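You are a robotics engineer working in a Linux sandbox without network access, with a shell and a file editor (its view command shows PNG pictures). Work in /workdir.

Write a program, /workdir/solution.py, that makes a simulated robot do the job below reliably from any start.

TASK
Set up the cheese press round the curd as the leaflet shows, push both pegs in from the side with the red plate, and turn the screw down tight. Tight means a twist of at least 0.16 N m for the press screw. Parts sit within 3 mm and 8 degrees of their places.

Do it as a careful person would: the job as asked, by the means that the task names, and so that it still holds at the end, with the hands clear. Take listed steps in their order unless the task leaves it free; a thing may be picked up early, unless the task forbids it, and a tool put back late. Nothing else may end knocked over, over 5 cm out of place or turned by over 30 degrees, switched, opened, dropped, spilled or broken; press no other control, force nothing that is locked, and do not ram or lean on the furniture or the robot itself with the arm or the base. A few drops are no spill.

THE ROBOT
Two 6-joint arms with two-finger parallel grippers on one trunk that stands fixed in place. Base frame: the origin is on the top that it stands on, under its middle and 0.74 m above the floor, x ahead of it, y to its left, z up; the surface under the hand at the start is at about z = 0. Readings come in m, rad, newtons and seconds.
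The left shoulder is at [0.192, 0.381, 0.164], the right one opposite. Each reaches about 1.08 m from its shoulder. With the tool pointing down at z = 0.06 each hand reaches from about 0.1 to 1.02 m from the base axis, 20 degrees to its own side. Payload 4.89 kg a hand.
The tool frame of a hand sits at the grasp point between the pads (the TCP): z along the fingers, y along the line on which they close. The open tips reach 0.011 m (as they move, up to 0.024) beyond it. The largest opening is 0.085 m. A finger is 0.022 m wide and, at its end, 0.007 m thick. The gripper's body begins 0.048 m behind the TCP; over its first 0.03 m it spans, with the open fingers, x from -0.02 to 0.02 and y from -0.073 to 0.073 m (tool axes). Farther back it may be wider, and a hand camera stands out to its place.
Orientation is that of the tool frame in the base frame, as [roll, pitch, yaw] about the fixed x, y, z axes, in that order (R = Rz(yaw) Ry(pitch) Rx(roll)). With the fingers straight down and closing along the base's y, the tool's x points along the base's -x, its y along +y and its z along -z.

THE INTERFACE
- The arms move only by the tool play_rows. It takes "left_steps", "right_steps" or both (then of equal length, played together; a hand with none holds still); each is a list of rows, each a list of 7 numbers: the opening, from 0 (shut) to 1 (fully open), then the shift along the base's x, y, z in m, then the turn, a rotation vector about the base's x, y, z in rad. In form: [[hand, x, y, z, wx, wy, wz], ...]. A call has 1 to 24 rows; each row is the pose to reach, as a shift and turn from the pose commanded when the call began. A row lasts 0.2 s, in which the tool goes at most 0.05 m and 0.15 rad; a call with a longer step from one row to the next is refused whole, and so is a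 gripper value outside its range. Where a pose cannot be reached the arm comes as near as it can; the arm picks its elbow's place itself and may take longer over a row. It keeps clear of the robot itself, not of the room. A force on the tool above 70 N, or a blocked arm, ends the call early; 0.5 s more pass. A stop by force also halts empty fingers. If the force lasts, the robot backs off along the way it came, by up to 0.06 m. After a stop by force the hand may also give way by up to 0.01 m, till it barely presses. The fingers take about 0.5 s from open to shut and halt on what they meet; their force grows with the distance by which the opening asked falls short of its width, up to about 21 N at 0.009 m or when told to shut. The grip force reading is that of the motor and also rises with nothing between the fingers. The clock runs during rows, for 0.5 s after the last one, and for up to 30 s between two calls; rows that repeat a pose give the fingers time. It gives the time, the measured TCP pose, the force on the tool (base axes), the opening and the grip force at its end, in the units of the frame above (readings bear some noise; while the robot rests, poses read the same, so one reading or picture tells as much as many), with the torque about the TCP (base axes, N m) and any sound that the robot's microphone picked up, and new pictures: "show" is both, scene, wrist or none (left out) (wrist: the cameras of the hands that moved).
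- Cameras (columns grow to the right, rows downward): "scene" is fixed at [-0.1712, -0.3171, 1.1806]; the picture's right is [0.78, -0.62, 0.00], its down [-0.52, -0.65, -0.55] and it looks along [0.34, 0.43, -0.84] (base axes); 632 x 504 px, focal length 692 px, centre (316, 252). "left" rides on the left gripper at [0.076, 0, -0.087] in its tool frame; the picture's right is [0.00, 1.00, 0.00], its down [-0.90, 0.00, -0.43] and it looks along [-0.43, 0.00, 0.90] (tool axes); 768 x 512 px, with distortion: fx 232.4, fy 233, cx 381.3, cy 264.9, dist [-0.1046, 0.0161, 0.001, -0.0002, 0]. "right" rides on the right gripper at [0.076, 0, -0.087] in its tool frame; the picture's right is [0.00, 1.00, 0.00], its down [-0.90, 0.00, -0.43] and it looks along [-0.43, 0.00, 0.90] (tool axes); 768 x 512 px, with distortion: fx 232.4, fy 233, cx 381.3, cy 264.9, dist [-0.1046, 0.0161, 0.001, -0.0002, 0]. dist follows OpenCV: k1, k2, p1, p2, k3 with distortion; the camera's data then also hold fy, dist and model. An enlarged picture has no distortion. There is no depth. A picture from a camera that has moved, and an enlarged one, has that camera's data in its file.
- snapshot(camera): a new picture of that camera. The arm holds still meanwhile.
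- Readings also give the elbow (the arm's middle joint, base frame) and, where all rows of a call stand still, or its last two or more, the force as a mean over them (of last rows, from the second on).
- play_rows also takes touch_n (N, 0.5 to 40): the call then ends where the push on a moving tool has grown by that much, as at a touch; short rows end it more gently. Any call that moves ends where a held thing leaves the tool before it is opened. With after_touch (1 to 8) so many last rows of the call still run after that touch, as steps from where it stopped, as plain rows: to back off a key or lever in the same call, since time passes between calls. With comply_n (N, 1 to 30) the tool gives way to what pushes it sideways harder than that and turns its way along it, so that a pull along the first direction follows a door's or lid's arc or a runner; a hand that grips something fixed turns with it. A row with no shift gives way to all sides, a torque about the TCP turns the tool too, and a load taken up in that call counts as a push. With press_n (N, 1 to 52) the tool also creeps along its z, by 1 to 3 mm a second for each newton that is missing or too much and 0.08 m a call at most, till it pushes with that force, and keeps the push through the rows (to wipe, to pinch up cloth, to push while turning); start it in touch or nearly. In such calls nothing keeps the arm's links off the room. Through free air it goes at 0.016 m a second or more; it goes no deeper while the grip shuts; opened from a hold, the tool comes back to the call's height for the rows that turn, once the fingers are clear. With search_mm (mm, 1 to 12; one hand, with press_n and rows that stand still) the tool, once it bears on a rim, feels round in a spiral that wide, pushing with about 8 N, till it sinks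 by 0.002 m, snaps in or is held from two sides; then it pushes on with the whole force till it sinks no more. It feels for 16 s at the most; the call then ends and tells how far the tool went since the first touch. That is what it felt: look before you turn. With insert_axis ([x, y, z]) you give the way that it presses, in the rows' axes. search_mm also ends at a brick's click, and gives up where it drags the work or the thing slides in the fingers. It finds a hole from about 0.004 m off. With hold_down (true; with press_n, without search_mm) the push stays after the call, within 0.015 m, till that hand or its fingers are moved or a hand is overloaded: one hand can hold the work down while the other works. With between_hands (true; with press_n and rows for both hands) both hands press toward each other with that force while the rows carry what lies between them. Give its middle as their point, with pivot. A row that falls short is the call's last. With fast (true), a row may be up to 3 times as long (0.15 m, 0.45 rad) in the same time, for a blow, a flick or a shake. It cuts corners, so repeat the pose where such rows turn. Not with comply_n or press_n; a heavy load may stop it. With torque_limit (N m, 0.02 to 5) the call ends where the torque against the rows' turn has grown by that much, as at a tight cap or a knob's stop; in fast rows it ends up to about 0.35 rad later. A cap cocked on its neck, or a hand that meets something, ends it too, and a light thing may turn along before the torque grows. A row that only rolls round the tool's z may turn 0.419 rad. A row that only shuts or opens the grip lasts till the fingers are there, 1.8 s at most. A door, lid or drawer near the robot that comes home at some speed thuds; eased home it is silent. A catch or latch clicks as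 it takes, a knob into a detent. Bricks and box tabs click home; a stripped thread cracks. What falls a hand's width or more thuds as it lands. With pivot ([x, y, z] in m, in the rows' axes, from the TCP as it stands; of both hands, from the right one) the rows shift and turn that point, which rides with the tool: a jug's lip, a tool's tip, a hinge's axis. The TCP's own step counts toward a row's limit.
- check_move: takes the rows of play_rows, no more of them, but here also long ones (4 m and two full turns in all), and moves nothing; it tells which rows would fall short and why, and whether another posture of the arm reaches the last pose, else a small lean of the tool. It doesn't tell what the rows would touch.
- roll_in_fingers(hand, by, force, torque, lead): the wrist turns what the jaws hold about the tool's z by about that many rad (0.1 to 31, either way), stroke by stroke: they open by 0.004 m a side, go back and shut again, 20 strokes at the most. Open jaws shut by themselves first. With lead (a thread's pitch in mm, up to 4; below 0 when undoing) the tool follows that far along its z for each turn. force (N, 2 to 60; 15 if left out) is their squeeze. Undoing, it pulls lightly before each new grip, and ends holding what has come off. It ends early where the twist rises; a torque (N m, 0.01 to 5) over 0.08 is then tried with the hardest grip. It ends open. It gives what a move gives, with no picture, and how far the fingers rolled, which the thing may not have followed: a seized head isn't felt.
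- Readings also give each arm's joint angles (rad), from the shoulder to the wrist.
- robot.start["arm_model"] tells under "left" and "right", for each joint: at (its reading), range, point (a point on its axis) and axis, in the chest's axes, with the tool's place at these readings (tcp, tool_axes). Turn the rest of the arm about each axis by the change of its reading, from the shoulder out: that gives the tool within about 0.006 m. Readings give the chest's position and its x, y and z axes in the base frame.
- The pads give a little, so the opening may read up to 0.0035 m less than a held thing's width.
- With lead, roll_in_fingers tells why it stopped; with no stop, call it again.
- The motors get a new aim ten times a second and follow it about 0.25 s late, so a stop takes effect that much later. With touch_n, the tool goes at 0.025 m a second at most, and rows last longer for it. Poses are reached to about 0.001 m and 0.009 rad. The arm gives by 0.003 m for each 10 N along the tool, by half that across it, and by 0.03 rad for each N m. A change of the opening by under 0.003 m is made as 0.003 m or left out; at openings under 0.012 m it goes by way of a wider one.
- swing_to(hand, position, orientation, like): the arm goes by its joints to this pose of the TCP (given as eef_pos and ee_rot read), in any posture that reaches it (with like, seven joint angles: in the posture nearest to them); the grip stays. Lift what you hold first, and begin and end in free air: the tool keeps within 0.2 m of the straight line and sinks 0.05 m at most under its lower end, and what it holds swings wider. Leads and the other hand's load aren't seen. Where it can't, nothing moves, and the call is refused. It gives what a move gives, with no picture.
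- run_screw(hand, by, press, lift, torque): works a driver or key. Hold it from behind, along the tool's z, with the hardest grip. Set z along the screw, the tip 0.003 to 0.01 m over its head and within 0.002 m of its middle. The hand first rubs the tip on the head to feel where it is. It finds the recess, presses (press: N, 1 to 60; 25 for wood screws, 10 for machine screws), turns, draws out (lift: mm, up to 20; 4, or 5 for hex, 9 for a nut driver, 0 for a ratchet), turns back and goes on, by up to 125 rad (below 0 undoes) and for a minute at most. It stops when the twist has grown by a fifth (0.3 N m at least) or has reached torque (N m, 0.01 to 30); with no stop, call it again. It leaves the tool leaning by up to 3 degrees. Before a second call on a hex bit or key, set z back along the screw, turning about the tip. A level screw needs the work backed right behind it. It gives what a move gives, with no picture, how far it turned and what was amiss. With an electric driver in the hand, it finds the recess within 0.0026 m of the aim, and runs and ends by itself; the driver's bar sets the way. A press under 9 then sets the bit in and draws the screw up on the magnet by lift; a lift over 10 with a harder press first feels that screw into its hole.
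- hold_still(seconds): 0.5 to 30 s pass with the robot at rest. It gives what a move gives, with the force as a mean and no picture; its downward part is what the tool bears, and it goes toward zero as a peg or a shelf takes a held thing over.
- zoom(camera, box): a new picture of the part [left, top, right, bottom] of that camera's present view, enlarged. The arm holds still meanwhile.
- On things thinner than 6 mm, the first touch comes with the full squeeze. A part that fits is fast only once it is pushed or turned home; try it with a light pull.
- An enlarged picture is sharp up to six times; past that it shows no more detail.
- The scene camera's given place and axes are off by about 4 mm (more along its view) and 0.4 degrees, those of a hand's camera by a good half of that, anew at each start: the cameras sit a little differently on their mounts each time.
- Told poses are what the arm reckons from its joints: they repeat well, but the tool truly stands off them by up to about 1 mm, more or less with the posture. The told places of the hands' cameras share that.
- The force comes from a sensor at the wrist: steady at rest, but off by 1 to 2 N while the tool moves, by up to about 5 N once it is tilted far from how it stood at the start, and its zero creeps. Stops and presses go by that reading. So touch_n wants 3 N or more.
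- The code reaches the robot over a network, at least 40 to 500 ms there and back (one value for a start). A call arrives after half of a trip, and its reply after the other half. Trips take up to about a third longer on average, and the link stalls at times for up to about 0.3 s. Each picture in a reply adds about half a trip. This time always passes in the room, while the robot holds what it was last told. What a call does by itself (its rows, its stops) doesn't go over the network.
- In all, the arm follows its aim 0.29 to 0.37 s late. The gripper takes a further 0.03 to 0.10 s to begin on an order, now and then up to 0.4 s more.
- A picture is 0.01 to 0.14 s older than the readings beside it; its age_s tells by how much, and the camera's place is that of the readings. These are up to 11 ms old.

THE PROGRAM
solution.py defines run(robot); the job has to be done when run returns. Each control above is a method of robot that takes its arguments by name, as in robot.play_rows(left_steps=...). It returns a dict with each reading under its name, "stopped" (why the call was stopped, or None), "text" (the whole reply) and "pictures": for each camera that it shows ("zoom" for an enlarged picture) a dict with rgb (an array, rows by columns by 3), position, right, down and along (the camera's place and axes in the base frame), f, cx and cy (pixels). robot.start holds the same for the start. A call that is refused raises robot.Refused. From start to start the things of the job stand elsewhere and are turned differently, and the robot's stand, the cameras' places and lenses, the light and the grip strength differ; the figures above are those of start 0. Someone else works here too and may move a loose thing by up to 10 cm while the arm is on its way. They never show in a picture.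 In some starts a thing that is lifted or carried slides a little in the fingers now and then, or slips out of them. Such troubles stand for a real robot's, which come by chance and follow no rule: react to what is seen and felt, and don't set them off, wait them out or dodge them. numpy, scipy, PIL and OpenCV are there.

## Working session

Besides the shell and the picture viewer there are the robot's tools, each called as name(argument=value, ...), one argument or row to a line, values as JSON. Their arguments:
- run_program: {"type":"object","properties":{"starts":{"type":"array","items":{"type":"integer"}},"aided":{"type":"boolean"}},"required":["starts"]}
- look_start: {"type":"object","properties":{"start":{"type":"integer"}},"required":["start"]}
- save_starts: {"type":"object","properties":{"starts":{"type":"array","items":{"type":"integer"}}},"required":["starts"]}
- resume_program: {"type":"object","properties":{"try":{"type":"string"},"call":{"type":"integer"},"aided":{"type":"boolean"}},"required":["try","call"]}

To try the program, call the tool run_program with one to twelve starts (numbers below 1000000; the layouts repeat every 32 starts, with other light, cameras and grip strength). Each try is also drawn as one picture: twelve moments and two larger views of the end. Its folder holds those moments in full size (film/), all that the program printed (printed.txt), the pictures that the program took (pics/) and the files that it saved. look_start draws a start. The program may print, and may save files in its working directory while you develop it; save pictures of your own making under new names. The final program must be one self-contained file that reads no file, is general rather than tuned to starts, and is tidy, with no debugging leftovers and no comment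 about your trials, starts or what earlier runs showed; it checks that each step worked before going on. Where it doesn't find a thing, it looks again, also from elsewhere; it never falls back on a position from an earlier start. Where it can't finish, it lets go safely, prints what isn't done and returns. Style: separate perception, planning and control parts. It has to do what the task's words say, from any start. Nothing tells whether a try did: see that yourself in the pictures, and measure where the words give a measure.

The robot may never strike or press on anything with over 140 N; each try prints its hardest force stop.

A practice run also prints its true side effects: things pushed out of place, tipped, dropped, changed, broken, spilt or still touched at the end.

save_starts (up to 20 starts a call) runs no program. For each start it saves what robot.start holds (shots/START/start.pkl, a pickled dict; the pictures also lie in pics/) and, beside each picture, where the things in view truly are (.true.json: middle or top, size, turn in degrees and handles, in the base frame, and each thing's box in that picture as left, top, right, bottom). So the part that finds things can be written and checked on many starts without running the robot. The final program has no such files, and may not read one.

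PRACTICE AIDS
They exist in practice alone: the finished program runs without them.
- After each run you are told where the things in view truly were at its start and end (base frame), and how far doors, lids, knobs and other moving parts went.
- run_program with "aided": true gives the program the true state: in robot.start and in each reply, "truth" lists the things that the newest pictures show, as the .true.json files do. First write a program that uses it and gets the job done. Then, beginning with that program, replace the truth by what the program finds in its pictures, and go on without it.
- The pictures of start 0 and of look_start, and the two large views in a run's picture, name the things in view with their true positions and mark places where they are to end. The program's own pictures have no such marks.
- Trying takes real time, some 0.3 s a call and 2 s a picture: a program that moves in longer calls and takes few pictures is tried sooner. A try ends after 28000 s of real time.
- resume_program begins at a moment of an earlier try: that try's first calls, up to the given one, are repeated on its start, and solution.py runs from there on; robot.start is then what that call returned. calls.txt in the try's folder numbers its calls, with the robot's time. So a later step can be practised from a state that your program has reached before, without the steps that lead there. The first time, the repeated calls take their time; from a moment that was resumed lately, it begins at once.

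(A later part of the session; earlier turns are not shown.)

```bash
cd /workdir && cat src/54_grasps.py src/55_places.py src/56_transfers.py
```

```text
# ======================================================================================
# Planning: grasps
# ======================================================================================

Grasp = namedtuple("Grasp", "T width gap cost")
Grasp.__doc__ = "The tool's pose in the part's frame, the width held, the gap on the way in, and a penalty."


def pinch(tip, approach, closing, width, cost):
    """Grasps with the finger tips at a point, with more or less play; lengths in millimetres."""
    T = frame(MM * np.asarray(tip, float) - finger_reach(width * MM) * approach, approach, np.cross(closing, approach))
    gaps = {min((width + 2 * play) * MM, FULL_GAP): extra for play, extra in ((2, 1.5), (3.5, 0.5), (9, 0.0))}
    return [Grasp(T, width * MM, gap, cost + extra) for gap, extra in gaps.items()]


def leaning(lowest, depth, width, tilts, closing=Y, up=Z, offset=0.0, cost=0.0):
    """Grasps across the line along `up`, leaning from it by the given degrees; the pads stay above `lowest`.

    A positive lean brings the camera's side of the hand down."""
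    across, found = np.cross(closing, up), []
    for tilt in np.radians(tilts):
        approach = np.sin(tilt) * across - np.cos(tilt) * up
        tip = (offset + depth * np.sin(tilt)) * across + (lowest + 11 * abs(np.sin(tilt))) * up
        found += pinch(tip, approach, closing, width, cost + abs(tilt))
    return found


def both_ways(grasps):
    return grasps + [grasp._replace(T=grasp.T @ turn(Z, np.pi)) for grasp in grasps]


def grasp_catalogue(kind):
    slight, wide = (0, -20, 20), (0, -20, 20, -45, 45, -65, 65)
    if kind == "dish":
        wall = unit([0, 7.6, 22])
        return both_ways([grasp for t in np.radians([0, -15, 15, -30, 30]) for grasp in pinch(
            np.array([0, 52.4, 11.5]) + 11 * abs(np.sin(t)) * wall, np.sin(t) * X - np.cos(t) * wall, np.cross(wall, X), 4.7, abs(t))])
    if kind == "drainer":
        return leaning(10, 4, 75.5, (0,)) + leaning(7, 5, 75.5, (-15, 15, -30, 30), cost=0.6)
    if kind == "post":
        return [grasp for closing, tenon, shank in ((Y, 20, 30), (X, 18, 28)) for grasp in
                leaning(153, 18, tenon, slight + (-40, 40), closing)
                + leaning(104, 9, shank, (-45, 45, -60, 60, -80, 80), closing, cost=0.3)
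                + leaning(76, 9, shank, (-60, 60, -80, 80), closing, cost=0.6)]
    if kind == "beam":
        return [grasp for lowest, offset in itertools.product((4, 13), (0, -35, 35)) for grasp in
                leaning(lowest, 8, 36, slight + (-40, 40), offset=offset, cost=abs(offset) / 70 + (lowest - 4) / 20)
                ] + leaning(24.3, 0, 28, (0,), cost=3.0)
    if kind == "peg":
        heads = [grasp for tilt, offset in ((0, 57), (-20, 55.5), (-40, 52), (20, 57), (40, 55)) for grasp in
                 leaning(-5, 5, 15.6, (tilt,), X, Y, offset)]
        return [g._replace(T=g.T @ turn(Z, np.pi)) for g in heads] + [g._replace(cost=g.cost + 0.8) for g in heads]
    if kind == "screw":
        return [grasp for tilt, cost in ((0, 0), (45, 0), (30, 0.3), (60, 0.2), (75, 0.4), (-75, 0.8))
                for approach in [np.sin(np.radians(tilt)) * X - np.cos(np.radians(tilt)) * Z]
                for grasp in pinch(80 * Z + 8 * approach, approach, Y, 51.8, cost)] + both_ways(
                    pinch([7, 0, 50], X, Y, 11.8, 1.0) + pinch([5, 0, 33], X, Y, 11.8, 1.4)
                    + pinch([-12, 0, 80], X, Z, 15, 2.0))
    lowest, depth, width = {"curd": (15.5, 8, 56), "hoop": (24, 12, 66.8), "follower": (13, 8, 22), "block": (5, 8, 39.6)}[kind]
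    return leaning(lowest, depth, width, wide)


@lru_cache(None)
def grasps_for(kind):
    """The grasps in which nothing of the hand but its fingers touches the part, the plainest first."""
    def fits(grasp):
        spheres = hand_spheres(round(grasp.width / MM))
        spheres = spheres[spheres[:, 4] > 2 * MM]
        return (BODIES[kind].depth(apply(grasp.T, spheres[:, :3])) > spheres[:, 3] + 1.5 * MM).all()

    return sorted(filter(fits, grasp_catalogue(kind)), key=lambda grasp: grasp.cost)
# ======================================================================================
# Planning: where the parts belong
# ======================================================================================

Place = namedtuple("Place", "T way entry side")
Place.__doc__ = "A part's goal pose, and the way it moves into it and from how far; `side` is None for a spot on the table."

Fit = namedtuple("Fit", "entry play slack pushes")
Fit.__doc__ = """How a part goes in: its travel (mm), the room for opening the fingers (mm), how far short of home it
may be let go (mm), and the pushes to try on it (N)."""

FITS = {"dish": Fit(10, 3.7, 2, (4,)), "drainer": Fit(10, 1.7, 2, (4, 7)), "curd": Fit(18, 4, 3, ()),
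        "hoop": Fit(41, 4, 2, (4, 7)), "follower": Fit(21, 4, 2.5, (4,)), "block": Fit(17, 4, 2.5, (4, 7)),
        "post": Fit(29, 8, 2, (4, 9, 16)), "beam": Fit(53, 6, 2, (4, 8, 14)), "peg": Fit(42, 4, 22, (5,)),
        "screw": Fit(50, 4, 24, (4, 8))}

# For each part on the press's axis: the part that centres it, and its height over that part in millimetres.
STACK = {"dish": ("base", 36), "drainer": ("dish", 3.8), "curd": ("drainer", 5), "hoop": ("drainer", 5),
         "follower": ("hoop", 36), "block": ("follower", 21.3), "screw": ("beam", -16.3)}


def supports_of(scene, kind, side):
    """The parts besides the base that settle where a part has to go."""
    if kind == "peg":
        return [scene.fitted("post", side), scene.fitted("beam")]
    return [] if kind in ("dish", "post", "beam") else [scene.fitted(STACK[kind][0])]


def place_of(scene, kind, side=0):
    """Where a part belongs in the press as it stands."""
    base, supports, way = scene.base.T, supports_of(scene, kind, side), -Z
    if kind == "post":
        T = base @ shift(side * POST_SPAN, 0, BASE_TOP - POST_FOOT)
    elif kind == "beam":
        T = base @ shift((BASE_TOP - POST_FOOT + POST_SHOULDER) * Z)
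    elif kind == "peg":
        post, beam = supports
        hole, way = apply(post.T, POST_HOLE * Z), unit(beam.T[:3, 1] * [1, 1, 0])
        to_beam_side = (apply(beam.T, [side * POST_SPAN, -BEAM_SIDE, 0]) - hole) @ way
        T = frame(hole + (to_beam_side + PEG_SHAFT) * way, -way, base[:3, 0])
    else:
        T = frame(apply(supports[0].T if supports else base, STACK[kind][1] * MM * Z), Z, base[:3, 0])
    return Place(T, way, FITS[kind].entry * MM, side)


def open_places(scene, kind):
    return [place_of(scene, kind, side) for side in ((-1, 1) if KIT.count(kind) > 1 else (0,)) if not scene.fitted(kind, side)]


def next_kind(scene):
    """The kind of part that the leaflet calls for next, or None once all are in."""
    return next((kind for kind in KIT[1:] if not all(part.fitted for part in scene.of_kind(kind))), None)


def misfit(kind, T, place):
    """How a part at the pose T stands off a place: short of home along the way in, across that way, and in angle."""
    middle = BODIES[kind].middle
    offset = apply(place.T, middle) - apply(T, middle)
    short = offset @ place.way
    axes = (2, 0) if kind in FOLDS else (2,)
    angle = max(angle_between(T[:3, a] * (np.sign(T[:3, a] @ place.T[:3, a]) if a == 0 or kind in ("curd", "hoop") else 1),
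                              place.T[:3, a]) for a in axes)
    return short, np.linalg.norm(offset - short * place.way), angle


def seat(scene, part):
    """Books a part as fitted if it sits in one of its open places; tells whether it does."""
    kind = part.kind
    for place in open_places(scene, kind):
        short, across, angle = misfit(kind, part.T, place)
        if (-(0.014 if kind == "screw" else 6 * MM) < short < (FITS[kind].slack + 0.5) * MM
                and across < (1.6 * MM if kind in ("dish", "curd") else 2.5 * MM) and angle < np.radians(6)):
            if kind not in ("peg", "screw"):
                aside = (part.middle - apply(place.T, part.body.middle)) * [1, 1, 0]
                part.T = shift(aside * (kind in STACK)) @ place.T
            part.fitted, part.side = True, place.side
            return True
    return False


def table_places(scene, thing, near):
    """Places on the bare table where a thing could be set down, the roomiest and nearest first."""
    spots = np.array(list(itertools.product(np.arange(0.1, 0.52, 0.02), np.arange(-0.5, scene.left_edge - 0.08, 0.02), [0.01])))
    room = np.min([scene.distance(spots, 0.25, [thing])] + [capsule.depth(spots) - 0.03 for capsule in scene.stand], 0)
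    merit = np.minimum(room, thing.body.radius + 0.06) - 0.1 * np.linalg.norm(spots - near * [1, 1, 0], axis=1)
    for _ in range(6):
        spot = spots[np.argmax(merit)]
        merit[np.linalg.norm(spots - spot, axis=1) < 0.09] = -1
        for rest in rests_of(thing.kind)[:-1 if thing.kind == "peg" else None]:
            if thing.kind in ("peg", "screw") and rest[2, 2] > 0.99:
                continue
            for yaw in np.arange(1 if abs(rest[2, 2]) > 0.99 and thing.kind not in FOLDS else 8) * 3 * np.pi / 4:
                T = shift(*spot[:2], 0) @ turn(Z, yaw) @ rest
                if scene.distance(apply(T, skin_of(thing.kind)[0][::5]), 0.03, [thing]).min() > 0.015:
                    yield Place(T, -Z, 0.008, None)
# ======================================================================================
# Planning: which hand takes which part, and how
# ======================================================================================

STANDOFF, LIFT, HOVER = 0.075, 0.06, 0.02
STROKE = 5 * np.pi / 3

Transfer = namedtuple("Transfer", "cost arm thing grasp tool place parking")


def slide(poses, directions, distances):
    """For each pose, the poses shifted along its direction by the distances."""
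    moved = np.repeat(poses[:, None], len(distances), 1)
    moved[..., :3, 3] += np.asarray(distances)[:, None] * np.reshape(directions, (-1, 1, 3))
    return moved


def best_tool(kinematics, tools, checks):
    """The cost and index of the best of the tool poses; each check is a mover and the lines it must pass."""
    room = np.where(tools[:, 2, 2] < 0.1, 1.0, -1.0)
    for mover, lines, credit in checks:
        live = room >= 0
        if live.any():
            found = mover.room_on(lines[live])
            room[live] = np.minimum(room[live], np.where(found < 0, found, found + credit))
    q = kinematics.solve(tools)
    strain = 0.03 * np.abs(q[:, 5]) + 2 * np.maximum(np.abs(q[:, 5]) - 2.6, 0) + np.maximum(0.7 - q[:, 2], 0)
    crowding = 1.5 * (1 - np.clip(room / 0.012, 0, 1)) ** 2
    cost = np.where(room < 0, np.inf, crowding + strain + 0.8 * (1 + tools[:, 2, 2]) + 0.5 * np.abs(tools[:, 2, 1]))
    return cost.min(), int(np.argmin(cost))


def grasp_frame(thing):
    """A thing's pose, less the roll of a round thing that lies on its side."""
    T = thing.T
    return frame(T[:3, 3], T[:3, 2], Z) if thing.kind not in FOLDS and abs(T[2, 2]) < 0.9 else T


def best_pick(arm, thing, grasp):
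    """The cost of the best way for an arm to take a thing with a grasp, and the tool's pose for it."""
    tools = grasp_frame(thing) @ symmetries(thing.kind) @ grasp.T
    tools = tools[(tools[:, 2, 2] < -0.35) & (np.abs(tools[:, 2, 1]) < 0.4)]
    if not len(tools):
        return np.inf, None
    cost, best = best_tool(arm.kinematics, tools, [
        (arm.mover(grasp.gap, None, [thing]), slide(tools, -tools[:, :3, 2], np.linspace(0, STANDOFF, 7)), 0),
        (arm.mover(grasp.width, None, [thing]), tools[:, None], 0),
        (arm.mover(grasp.width, Load(thing, inverse(grasp.T))), slide(tools, Z, np.linspace(LIFT, 0.025, 4)), 0.004)])
    return cost, tools[best]


def released_gap(kind, width):
    return min(width + 2 * FITS[kind].play * MM, FULL_GAP)


def best_place(arm, load, width, place):
    """The cost of the best way to bring a load to its place, and the turn of the part's own that goes with it."""
    turns = symmetries(load.thing.kind)
    tools = place.T @ turns @ inverse(load.T)
    opened = arm.mover(released_gap(load.thing.kind, width), None, [load.thing])
    cost, best = best_tool(arm.kinematics, tools, [
        (opened, slide(tools, -tools[:, :3, 2], np.linspace(0, STANDOFF, 6)), 0),
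        (arm.mover(width, None, [load.thing]), slide(tools, -place.way, np.linspace(0, place.entry, 5)), 0),
        (arm.mover(width, load), slide(tools, -place.way, [place.entry + HOVER]), 0.004)])
    return cost, turns[best]


def plan_transfer(arms, things, places, failed=()):
    """The best way of taking one of the things to one of the places, or None; `failed` ones cost more."""
    best = None
    for grasp in grasps_for(things[0].kind):
        if best and grasp.cost > best.cost - 0.6:
            break
        for arm, thing in itertools.product(arms, things):
            cost, tool = best_pick(arm, thing, grasp)
            cost += grasp.cost + 0.7 * sum(t.arm is arm and t.thing is thing and t.grasp is grasp for t in failed)
            for place in places:
                if cost < (best.cost if best else np.inf):
                    far = distance(tool, place.T) + np.linalg.norm(place.T[:2, 3] - arm.kinematics.base[:2])
                    total = cost + 0.3 * far + best_place(arm, Load(thing, inverse(grasp.T)), grasp.width, place)[0]
                    if total < (best.cost if best else np.inf):
                        best = Transfer(total, arm, thing, grasp, tool, place, arm.other.planned_parking)
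    return best


@contextmanager
def imagined(thing, T):
    """Within this, a thing is taken to be somewhere else, or nowhere."""
    true, thing.T = thing.T, T
    try:
        yield
    finally:
        thing.T = true


def can_pick(arms, thing):
    return any(np.isfinite(best_pick(arm, thing, grasp)[0]) for grasp in grasps_for(thing.kind) for arm in arms)


def plan_staging(arms, scene, thing, helps, failed):
    """A transfer of a thing to a spot on the table such that `helps()` is then true, or None."""
    if can_pick(arms, thing):
        for spot in table_places(scene, thing, (thing.middle + scene.base.middle) / 2):
            transfer = plan_transfer(arms, [thing], [spot], failed)
            if transfer:
                with imagined(thing, spot.T):
                    if helps():
                        return transfer
    return None


def plan_step(rig, kind, failed):
    """The next transfer towards fitting a part of this kind: into the press, to a handier spot, or of what is in its way."""
    scene, arms = rig.scene, rig.arms
    loose = scene.loose()
    things, places = [part for part in loose if part.kind == kind], open_places(scene, kind)

    def direct():
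        return plan_transfer(arms, things, places, failed)

    def staged():
        return next(filter(None, (plan_staging(arms, scene, thing, direct, failed) for thing in things)), None)

    def cleared():
        def free():
            return any(can_pick(arms, thing) for thing in things)

        def gap_to(blocker):
            return min(np.linalg.norm(blocker.middle - thing.middle) for thing in things + [scene.base])

        helps = direct if free() else free
        for blocker in sorted((part for part in loose if part not in things), key=gap_to)[:5]:
            with imagined(blocker, None):
                blocks = helps()
            transfer = blocks and plan_staging(arms, scene, blocker, helps, failed)
            if transfer:
                return transfer
        return None

    options = []
    for extra, plan in ((0.0, direct), (3.5, staged), (7.0, cleared)):
        for further, pans in ((0.0, Arm.PARKING), (2.5, Arm.PARKING_FAR_OUT)):
            if things and all(cost > extra + further + 1 for cost, _ in options):
                with rig.arms_parked(pans):
                    transfer = plan()
                options += [(transfer.cost + extra + further, transfer)] if transfer else []
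    return min(options, key=lambda option: option[0])[1] if options else None


def best_hand(rig, plan):
    """The arm for which `plan(arm)`, a cost and a tool pose, comes out best, with that pose and the other arm's parking."""
    for pans in (Arm.PARKING, Arm.PARKING_FAR_OUT):
        with rig.arms_parked(pans):
            options = [(*plan(arm), arm, arm.other.planned_parking) for arm in rig.arms]
        cost, tool, arm, parking = min(options, key=lambda option: option[0] + 0.5 * distance(option[1], option[2].tool))
        if np.isfinite(cost):
            return arm, tool, parking
    return None


def best_push(arm, peg, way):
    """The cost of the best pose in which the shut finger tips meet the head of a peg that is home, and that pose."""
    head = apply(place_of(arm.rig.scene, "peg", peg.side).T, PEG_LENGTH * Z) - 2 * MM * Z
    tools = []
    for tilt, side in itertools.product(np.radians([15, 35, 0, 55]), (1, -1)):
        R = frame((0, 0, 0), np.sin(tilt) * way - np.cos(tilt) * Z, -side * way)
        tools.append(shift(head - apply(R, [-side * 0.011, 0, finger_reach(0)])) @ R)
    tools, mover = np.array(tools), arm.mover(0, None, [peg])
    behind = shift(-(FITS["peg"].slack + 6) * MM * way) @ tools
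    cost, best = best_tool(arm.kinematics, tools, [(mover, slide(tools, -way, np.linspace(0, 0.03, 4)), 0),
                                                   (mover, slide(behind, -tools[:, :3, 2], np.linspace(0, STANDOFF, 5)), 0)])
    return cost, tools[best]


def knob_pose(screw, orientation):
    """The tool's pose, turned as given, in which the pads lie beside the screw's knob."""
    return pose(orientation[:3, :3], apply(screw.T, (SCREW_KNOB + 0.009) * Z))


def best_knob_grip(arm, screw, gap):
    """The cost of turning the screw's knob from above with this arm, and the tool's pose at the start of a stroke."""
    tools = knob_pose(screw, TOOL_DOWN) @ symmetries("screw")
    roll = np.nan_to_num(arm.kinematics.solve(tools)[:, 5] * arm.kinematics.mirror[1], nan=np.pi)
    room = arm.mover(gap, None, [screw]).room_on(slide(tools, Z, np.linspace(-0.01, STANDOFF, 6)))
    free = np.sum((room >= 0) & (np.abs(roll) < STROKE / 2 + 0.14)) > 20
    return 0.0 if free else np.inf, tools[np.argmin(np.abs(roll + STROKE / 2))]
```

```bash
cd /workdir && cat src/80_skills.py src/90_main.py
```

```text
# ======================================================================================
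# Control: handling the parts
# ======================================================================================

CURD_GAP, KNOB_GAP = 0.0515, 0.066

# Twists of the press screw in N m: where it begins to bear, and what it is tightened to.
SNUG, TIGHT = 0.08, 0.26


def carrying_speed(arm):
    return 0.4 if arm.load.thing.kind == "curd" else 0.7


def observe(arm, thing):
    """Looks at a loose thing from where the hand is, and for it if it isn't where it was."""
    scene, views = arm.rig.scene, [arm.look(thing.corners, 0.012)]
    if scene.refit(thing, views, least=SURE) < SURE and not scene.relocate(thing, views + [arm.look()]):
        where, thing.T = thing.middle, None
        raise Trouble(f"the {thing.kind} is not where it was seen", where)


def approach(arm, thing, grasp, tool):
    """Brings the open fingers round a thing, looking at it on the way."""
    arm.grip(grasp.gap)
    for _ in range(3):
        hold = inverse(grasp_frame(thing)) @ tool
        arm.move_to(tool @ shift(0, 0, -STANDOFF))
        observe(arm, thing)
        if close_to(grasp_frame(thing) @ hold, tool, 4 * MM, 0.07):
            arm.go(grasp_frame(thing) @ hold @ shift(0, 0, -0.035), 0.4)
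            observe(arm, thing)
            if close_to(grasp_frame(thing) @ hold, tool, 5 * MM, 0.09):
                tool = grasp_frame(thing) @ hold
                arm.go(tool @ shift(0, 0, -0.028), 0.3)
                if arm.go(tool, 0.08, touch_n=5) and distance(arm.tool, tool) > 2.5 * MM:
                    raise Trouble(f"the fingers met something beside the {thing.kind}", thing.middle)
                return
            arm.withdraw()
        cost, tool = best_pick(arm, thing, grasp)
        if not np.isfinite(cost):
            break
    raise Trouble(f"the {thing.kind} has to be taken another way")


def take(arm, thing, grasp, tool):
    """Picks a thing up and measures how it sits in the hand."""
    approach(arm, thing, grasp, tool)
    held, where = inverse(arm.tool) @ thing.T, thing.middle
    arm.grip(CURD_GAP if thing.kind == "curd" else 0.0)
    if thing.kind != "curd" and not -4 * MM < arm.gap - grasp.width < 3 * MM:
        arm.grip(grasp.gap)
        raise Trouble(f"the fingers did not shut on the {thing.kind} as they should", where)
    if thing.kind == "post" and abs(arm.gap - grasp.width) > 1.1 * MM:
        held = held @ tipped(90, Z)
    arm.load, arm.first_hold = Load(thing, held), held
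    thing.T, thing.held = None, True
    start = arm.aim
    if arm.go(shift(0.014 * Z) @ start, 0.1, touch_n=12):
        arm.go(start, 0.1, touch_n=12)
        let_go(arm)
        raise Trouble(f"the {thing.kind} is caught on something", where)
    arm.go(shift(LIFT * Z) @ start, 0.4)
    measure_load(arm, [look_at_load(arm)])


def look_at_load(arm):
    return arm.look(apply(arm.tool @ arm.load.T, skin_of(arm.load.thing.kind)[0][::7]))


def measure_load(arm, views):
    """Updates how the load sits in the hand, from views taken where the hand is now."""
    thing = arm.load.thing
    sighting = fit_held(thing.kind, arm.tool @ arm.first_hold, arm.tool, arm.gap, views, arm.rig.scene.scenery())
    if max(sighting.score, sighting.support - 0.3) < 0.4:
        raise arm.lost() if thing.kind == "curd" else Trouble(f"the {thing.kind} has shifted in the hand")
    arm.load = Load(thing, inverse(arm.tool) @ sighting.T)
    if not close_to(arm.load.T, arm.first_hold, 3 * MM, 0.05):
        arm.first_hold = arm.load.T


def sight_place(arm, place):
    """Measures the load and the press afresh; gives the place as it then turns out."""
    scene, thing = arm.rig.scene, arm.load.thing
    skin = skin_of(thing.kind)[0][::7]
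    points = apply(arm.tool @ arm.load.T, skin)
    leading = points[points @ place.way > (points @ place.way).max() - 0.03]
    views = [arm.look(np.vstack([leading, leading + (place.T[:3, 3] - (arm.tool @ arm.load.T)[:3, 3]) / 2]), 0.012),
             arm.look(np.vstack([points, scene.base.corners]))]
    measure_load(arm, views)
    if place.side is None:
        return place
    load = [(thing.body, arm.tool @ arm.load.T)]
    if scene.refit(scene.base, views, 0.003, load=load, least=0.85) < 0.85:
        if not scene.relocate_press(views + [arm.look()], load):
            raise Trouble("the base is not where it was seen", scene.base.middle)
    for support in supports_of(scene, thing.kind, place.side):
        scene.refit(support, views, 0.0015, 0.5, load)
    return place_of(scene, thing.kind, place.side)


def tool_for(arm, place, spin, back):
    """The tool's pose that holds the load `back` short of its place."""
    return shift(-back * place.way) @ place.T @ spin @ inverse(arm.load.T)


def hover(arm, place):
    """Carries the load to just before its place; gives that place as last seen, and the load's turn in it."""
    for _ in range(4):
        cost, spin = best_place(arm, arm.load, arm.gap, place)
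        if not np.isfinite(cost):
            break
        arm.move_to(tool_for(arm, place, spin, place.entry + HOVER), carrying_speed(arm))
        place = sight_place(arm, place)
        if close_to(tool_for(arm, place, spin, place.entry + HOVER), arm.aim, 8 * MM, 0.08):
            return place, spin
    raise Trouble(f"the {arm.load.thing.kind} can't be brought to its place as it is held")


def push_in(arm, place, spin, aside):
    """Moves the load into its place, harder if it sticks; gives how far short of home it ends."""
    kind = arm.load.thing.kind
    arm.go(shift(aside) @ tool_for(arm, place, spin, place.entry - 2 * MM), 0.2)
    if kind == "curd":
        arm.go(tool_for(arm, place, spin, 0.7 * MM), 0.08)
    beyond = MM if kind == "peg" else 7 * MM
    for force in FITS[kind].pushes if place.side is not None else FITS[kind].pushes[:1]:
        arm.go(shift(aside) @ tool_for(arm, place, spin, -beyond), 0.05, touch_n=force)
        if misfit(kind, arm.tool @ arm.load.T, place)[0] < 1.5 * MM:
            break
    return misfit(kind, arm.tool @ arm.load.T, place)[0]


def let_go(arm, spin=np.eye(4)):
    """Opens the fingers and draws the hand back."""
    thing, held = arm.load
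    thing.T, thing.held, arm.load = arm.tool @ held @ inverse(spin), False, None
    arm.grip(released_gap(thing.kind, CURD_WIDTH if thing.kind == "curd" else arm.gap))
    arm.go(arm.aim @ shift(0, 0, -0.025), 0.15)
    arm.go(arm.aim @ shift(0, 0, 0.025 - STANDOFF), 0.4)


def deliver(arm, place):
    """Takes the load to its place, lets go, and checks by eye how it sits."""
    scene, thing = arm.rig.scene, arm.load.thing
    for attempt in range(5):
        place, spin = hover(arm, place)
        clear = arm.aim
        arm.go(tool_for(arm, place, spin, place.entry), 0.3)
        place = sight_place(arm, place)
        if close_to(tool_for(arm, place, spin, place.entry), arm.aim, 4 * MM, 0.05):
            aside = place.T[:3, :3] @ apply(turn(Z, 2.1 * attempt), 0.7 * MM * X) * (attempt > 1)
            if push_in(arm, place, spin, aside) < (FITS[thing.kind].slack * MM if place.side is not None else 0.01):
                break
        arm.go(shift(((clear - arm.aim)[:3, 3] @ place.way) * place.way) @ arm.aim, 0.1)
    else:
        raise Trouble(f"the {thing.kind} would not go into its place")
    let_go(arm, np.eye(4) if thing.kind == "screw" else spin)
    seen = scene.refit(thing, [arm.look(thing.corners)], 0.003, 1.5) > DOUBTFUL
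    if not seen or (place.side is not None and not seat(scene, thing)):
        raise Trouble(f"the {thing.kind} does not seem to sit right", thing.middle)


def set_aside(arm):
    """Puts the load down on a free spot of the table."""
    thing = arm.load.thing
    for place in table_places(arm.rig.scene, thing, arm.tool[:3, 3]):
        if np.isfinite(best_place(arm, arm.load, arm.gap, place)[0]):
            place, spin = place, best_place(arm, arm.load, arm.gap, place)[1]
            if arm.travel(tool_for(arm, place, spin, place.entry + 0.04), carrying_speed(arm)):
                break
    arm.go(shift(-lowest_point(thing.kind, arm.tool @ arm.load.T) * Z - (-MM if thing.kind == "curd" else 0.02) * Z) @ arm.aim,
           0.08, touch_n=4)
    let_go(arm)
    return thing.middle


def peg_gap(scene, peg):
    return misfit("peg", peg.T, place_of(scene, "peg", peg.side))[0]


def push_home(rig, peg):
    """Pushes a peg's head up to the beam with the shut fingers."""
    scene = rig.scene
    way = place_of(scene, "peg", peg.side).way
    chosen = best_hand(rig, lambda arm: best_push(arm, peg, way))
    if not chosen:
        raise Trouble("no hand can get behind the peg")
    arm, tool, parking = chosen
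    arm.other.park(parking)
    arm.grip(0.0)
    behind = shift(-(peg_gap(scene, peg) + 6 * MM) * way) @ tool
    arm.move_to(behind @ shift(0, 0, -0.05))
    arm.go(behind, 0.2)
    arm.go(shift(1.5 * MM * way) @ tool, 0.03, touch_n=4)
    arm.go(behind, 0.2)
    arm.go(behind @ shift(0, 0, -STANDOFF), 0.4)
    peg.T = shift(peg_gap(scene, peg) * way) @ peg.T
    check_peg(arm, peg)


def check_peg(arm, peg):
    scene = arm.rig.scene
    views = [arm.look(peg.corners, 0.025)]
    for thing in supports_of(scene, "peg", peg.side):
        scene.refit(thing, views, 0.002, 0.3)
    if scene.refit(peg, views, 0.003, 0.5) < DOUBTFUL:
        raise Trouble("a peg is not where it was put", peg.middle)


def screw_gap(scene):
    """How far the screw's tip stands over the pressure block."""
    block = scene.fitted("block")
    return scene.fitted("screw").T[2, 3] - apply(block.T, block.body.high[2] * Z)[2]


def check_screw(arm, screw):
    scene, beam = arm.rig.scene, arm.rig.scene.fitted("beam")
    views = [arm.look(screw.corners), arm.look(beam.corners)]
    if min(scene.refit(beam, views, 0.002, 0.5), scene.refit(screw, views, 0.002, 3)) < DOUBTFUL:
        raise Trouble("the screw is not where it was put", screw.middle)


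def wind(arm, screw):
    """Grips the knob and turns it through a stroke, in small steps once it resists; tells whether it came tight."""
    def threaded(angle):
        return shift(-angle * SCREW_PITCH / (2 * np.pi) * Z)

    start, first_roll, zero = arm.aim, arm.joints[5], arm.reading("moment")[2]
    arm.grip(0.0)
    turned, twist = 0.0, 0.0
    for _ in range(60):
        if twist > TIGHT or turned > STROKE - 0.02 or not 0.042 < arm.gap < 0.054:
            break
        if twist > SNUG or turned < 0.05:
            angles = [turned + 0.03] * 3
        else:
            angles = np.minimum(np.arange(turned, STROKE, 0.1)[:24] + 0.1, STROKE)
        arm.play([threaded(a) @ start @ turn(Z, a) for a in angles], torque_limit=SNUG)
        turned, twist = abs(arm.joints[5] - first_roll), arm.reading("moment")[2] - zero
    arm.grip(KNOB_GAP)
    screw.T = threaded(turned) @ screw.T @ turn(Z, -turned)
    if twist > TIGHT:
        return True
    if turned < STROKE - 0.02:
        raise Trouble("the fingers could not turn the screw's knob", screw.middle)
    arm.follow([[threaded(turned) @ start @ turn(Z, a) for a in np.linspace(turned, 0, 4)]])
    return False


def tighten(rig):
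    """Turns the screw down till it resists with the twist TIGHT."""
    scene, screw = rig.scene, rig.scene.fitted("screw")
    chosen = best_hand(rig, lambda arm: best_knob_grip(arm, screw, KNOB_GAP))
    if not chosen:
        raise Trouble("no hand can get at the screw")
    arm, tool, parking = chosen
    arm.other.park(parking)
    arm.grip(KNOB_GAP)
    arm.move_to(shift(STANDOFF * Z) @ tool)
    check_screw(arm, screw)
    tool = knob_pose(screw, tool)
    arm.go(shift(0.03 * Z) @ tool, 0.3)
    if arm.go(tool, 0.08, touch_n=5):
        raise Trouble("the fingers met the screw's knob", screw.middle)
    strokes = int((max(screw_gap(scene), 0) + 4 * MM) / (SCREW_PITCH * STROKE / (2 * np.pi))) + 1
    tight = any(wind(arm, screw) for _ in range(strokes))
    arm.go(shift(STANDOFF * Z) @ arm.aim, 0.3)
    check_screw(arm, screw)
    if not tight:
        raise Trouble("the screw did not come tight", screw.middle)
    if screw_gap(scene) > 3 * MM:
        raise Trouble("the screw is stuck above the block", screw.middle)
# ======================================================================================
# The job
# ======================================================================================


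class Job:
    """Works through the leaflet, always doing what the state of the press calls for next."""

    PATIENCE = 8

    def __init__(self, rig):
        self.rig, self.scene = rig, rig.scene
        self.transfer, self.failed, self.doubtful = None, [], []
        self.troubles, self.pushes = Counter(), Counter()
        self.tight = False

    def remaining(self):
        """What is still to be done, in words."""
        todo = [f"the {part.kind} is not fitted" for part in self.scene.parts[1:] if not part.fitted]
        todo += ["a peg is not pushed home" for _ in self.loose_pegs(2.2 * MM)]
        return todo + ["the screw is not tight"] * (not self.tight)

    def loose_pegs(self, gap):
        return [peg for peg in self.scene.of_kind("peg")
                if peg.fitted and all(supports_of(self.scene, "peg", peg.side)) and peg_gap(self.scene, peg) > gap]

    def carry_out(self):
        explore(self.rig)
        while self.remaining() or self.doubtful:
            try:
                self.recover()
                self.step()
            except Trouble as trouble:
                self.note(trouble)

    def note(self, trouble):
        print(f"trouble: {trouble}")
        kind = next_kind(self.scene)
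        self.troubles[kind] += 1
        if self.troubles[kind] > self.PATIENCE * max(KIT.count(kind), 1):
            raise Unfinished(str(trouble))
        self.failed += [self.transfer] * (self.transfer is not None)
        self.doubtful += [trouble.where] * (trouble.where is not None)

    def recover(self):
        """After a trouble: frees the hands, then looks again where there is doubt."""
        transfer, self.transfer = self.transfer, None
        for arm in self.rig.arms:
            if transfer or self.doubtful:
                arm.withdraw()
            if arm.load and transfer and not self.doubtful and sum(t is transfer for t in self.failed) < 2 and transfer.place.side is not None:
                self.transfer = transfer
                measure_load(arm, [look_at_load(arm)])
                deliver(arm, place_of(self.scene, transfer.thing.kind, transfer.place.side))
                self.transfer = None
            elif arm.load:
                self.doubtful.append(set_aside(arm))
        while self.doubtful:
            look_again(self.rig, self.doubtful.pop())

    def step(self):
        scene, kind = self.scene, next_kind(self.scene)
        pegs = [peg for peg in self.loose_pegs(2.2 * MM if self.tight else 1.2 * MM) if self.pushes[peg] < 5]
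        if any(seat(scene, part) for part in scene.loose() if part.kind == kind):
            return
        if pegs:
            self.pushes[pegs[0]] += 1
            self.tight = False
            push_home(self.rig, pegs[0])
        elif kind:
            self.fetch(kind)
        elif not self.tight:
            tighten(self.rig)
            self.tight = True
            self.doubtful.append(scene.fitted("beam").middle)
        elif self.remaining():
            raise Unfinished("a peg would not go in further")

    def fetch(self, kind):
        """Makes one transfer towards fitting a part of this kind."""
        if not any(part.kind == kind for part in self.scene.loose()):
            search_table(self.rig, [])
        parts = [part for part in self.scene.loose() if part.kind == kind]
        if not parts:
            raise Unfinished(f"the {kind} was not found")
        self.transfer = transfer = plan_step(self.rig, kind, self.failed)
        if not transfer:
            raise Trouble(f"no way was found to take the {kind}", parts[0].middle)
        transfer.arm.other.park(transfer.parking)
        take(transfer.arm, transfer.thing, transfer.grasp, transfer.tool)
        deliver(transfer.arm, transfer.place)
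        if kind == "peg" and transfer.thing.fitted:
            check_peg(transfer.arm, transfer.thing)
        if kind == "screw" and transfer.thing.fitted:
            self.doubtful.append(self.scene.fitted("beam").middle)
        self.transfer = None

    def leave(self):
        """Puts down whatever is still held and takes both hands clear."""
        for arm in self.rig.arms:
            with suppress(Trouble):
                arm.withdraw()
                if arm.load:
                    set_aside(arm)
        for arm in self.rig.arms:
            with suppress(Trouble):
                arm.park()


def run(robot):
    job = Job(Rig(robot))
    try:
        job.carry_out()
    except (Trouble, Unfinished) as reason:
        print(f"giving up: {reason}")
    job.leave()
    print("not done: " + "; ".join(job.remaining()) if job.remaining() else "the press is set up, pegged and tight")
```

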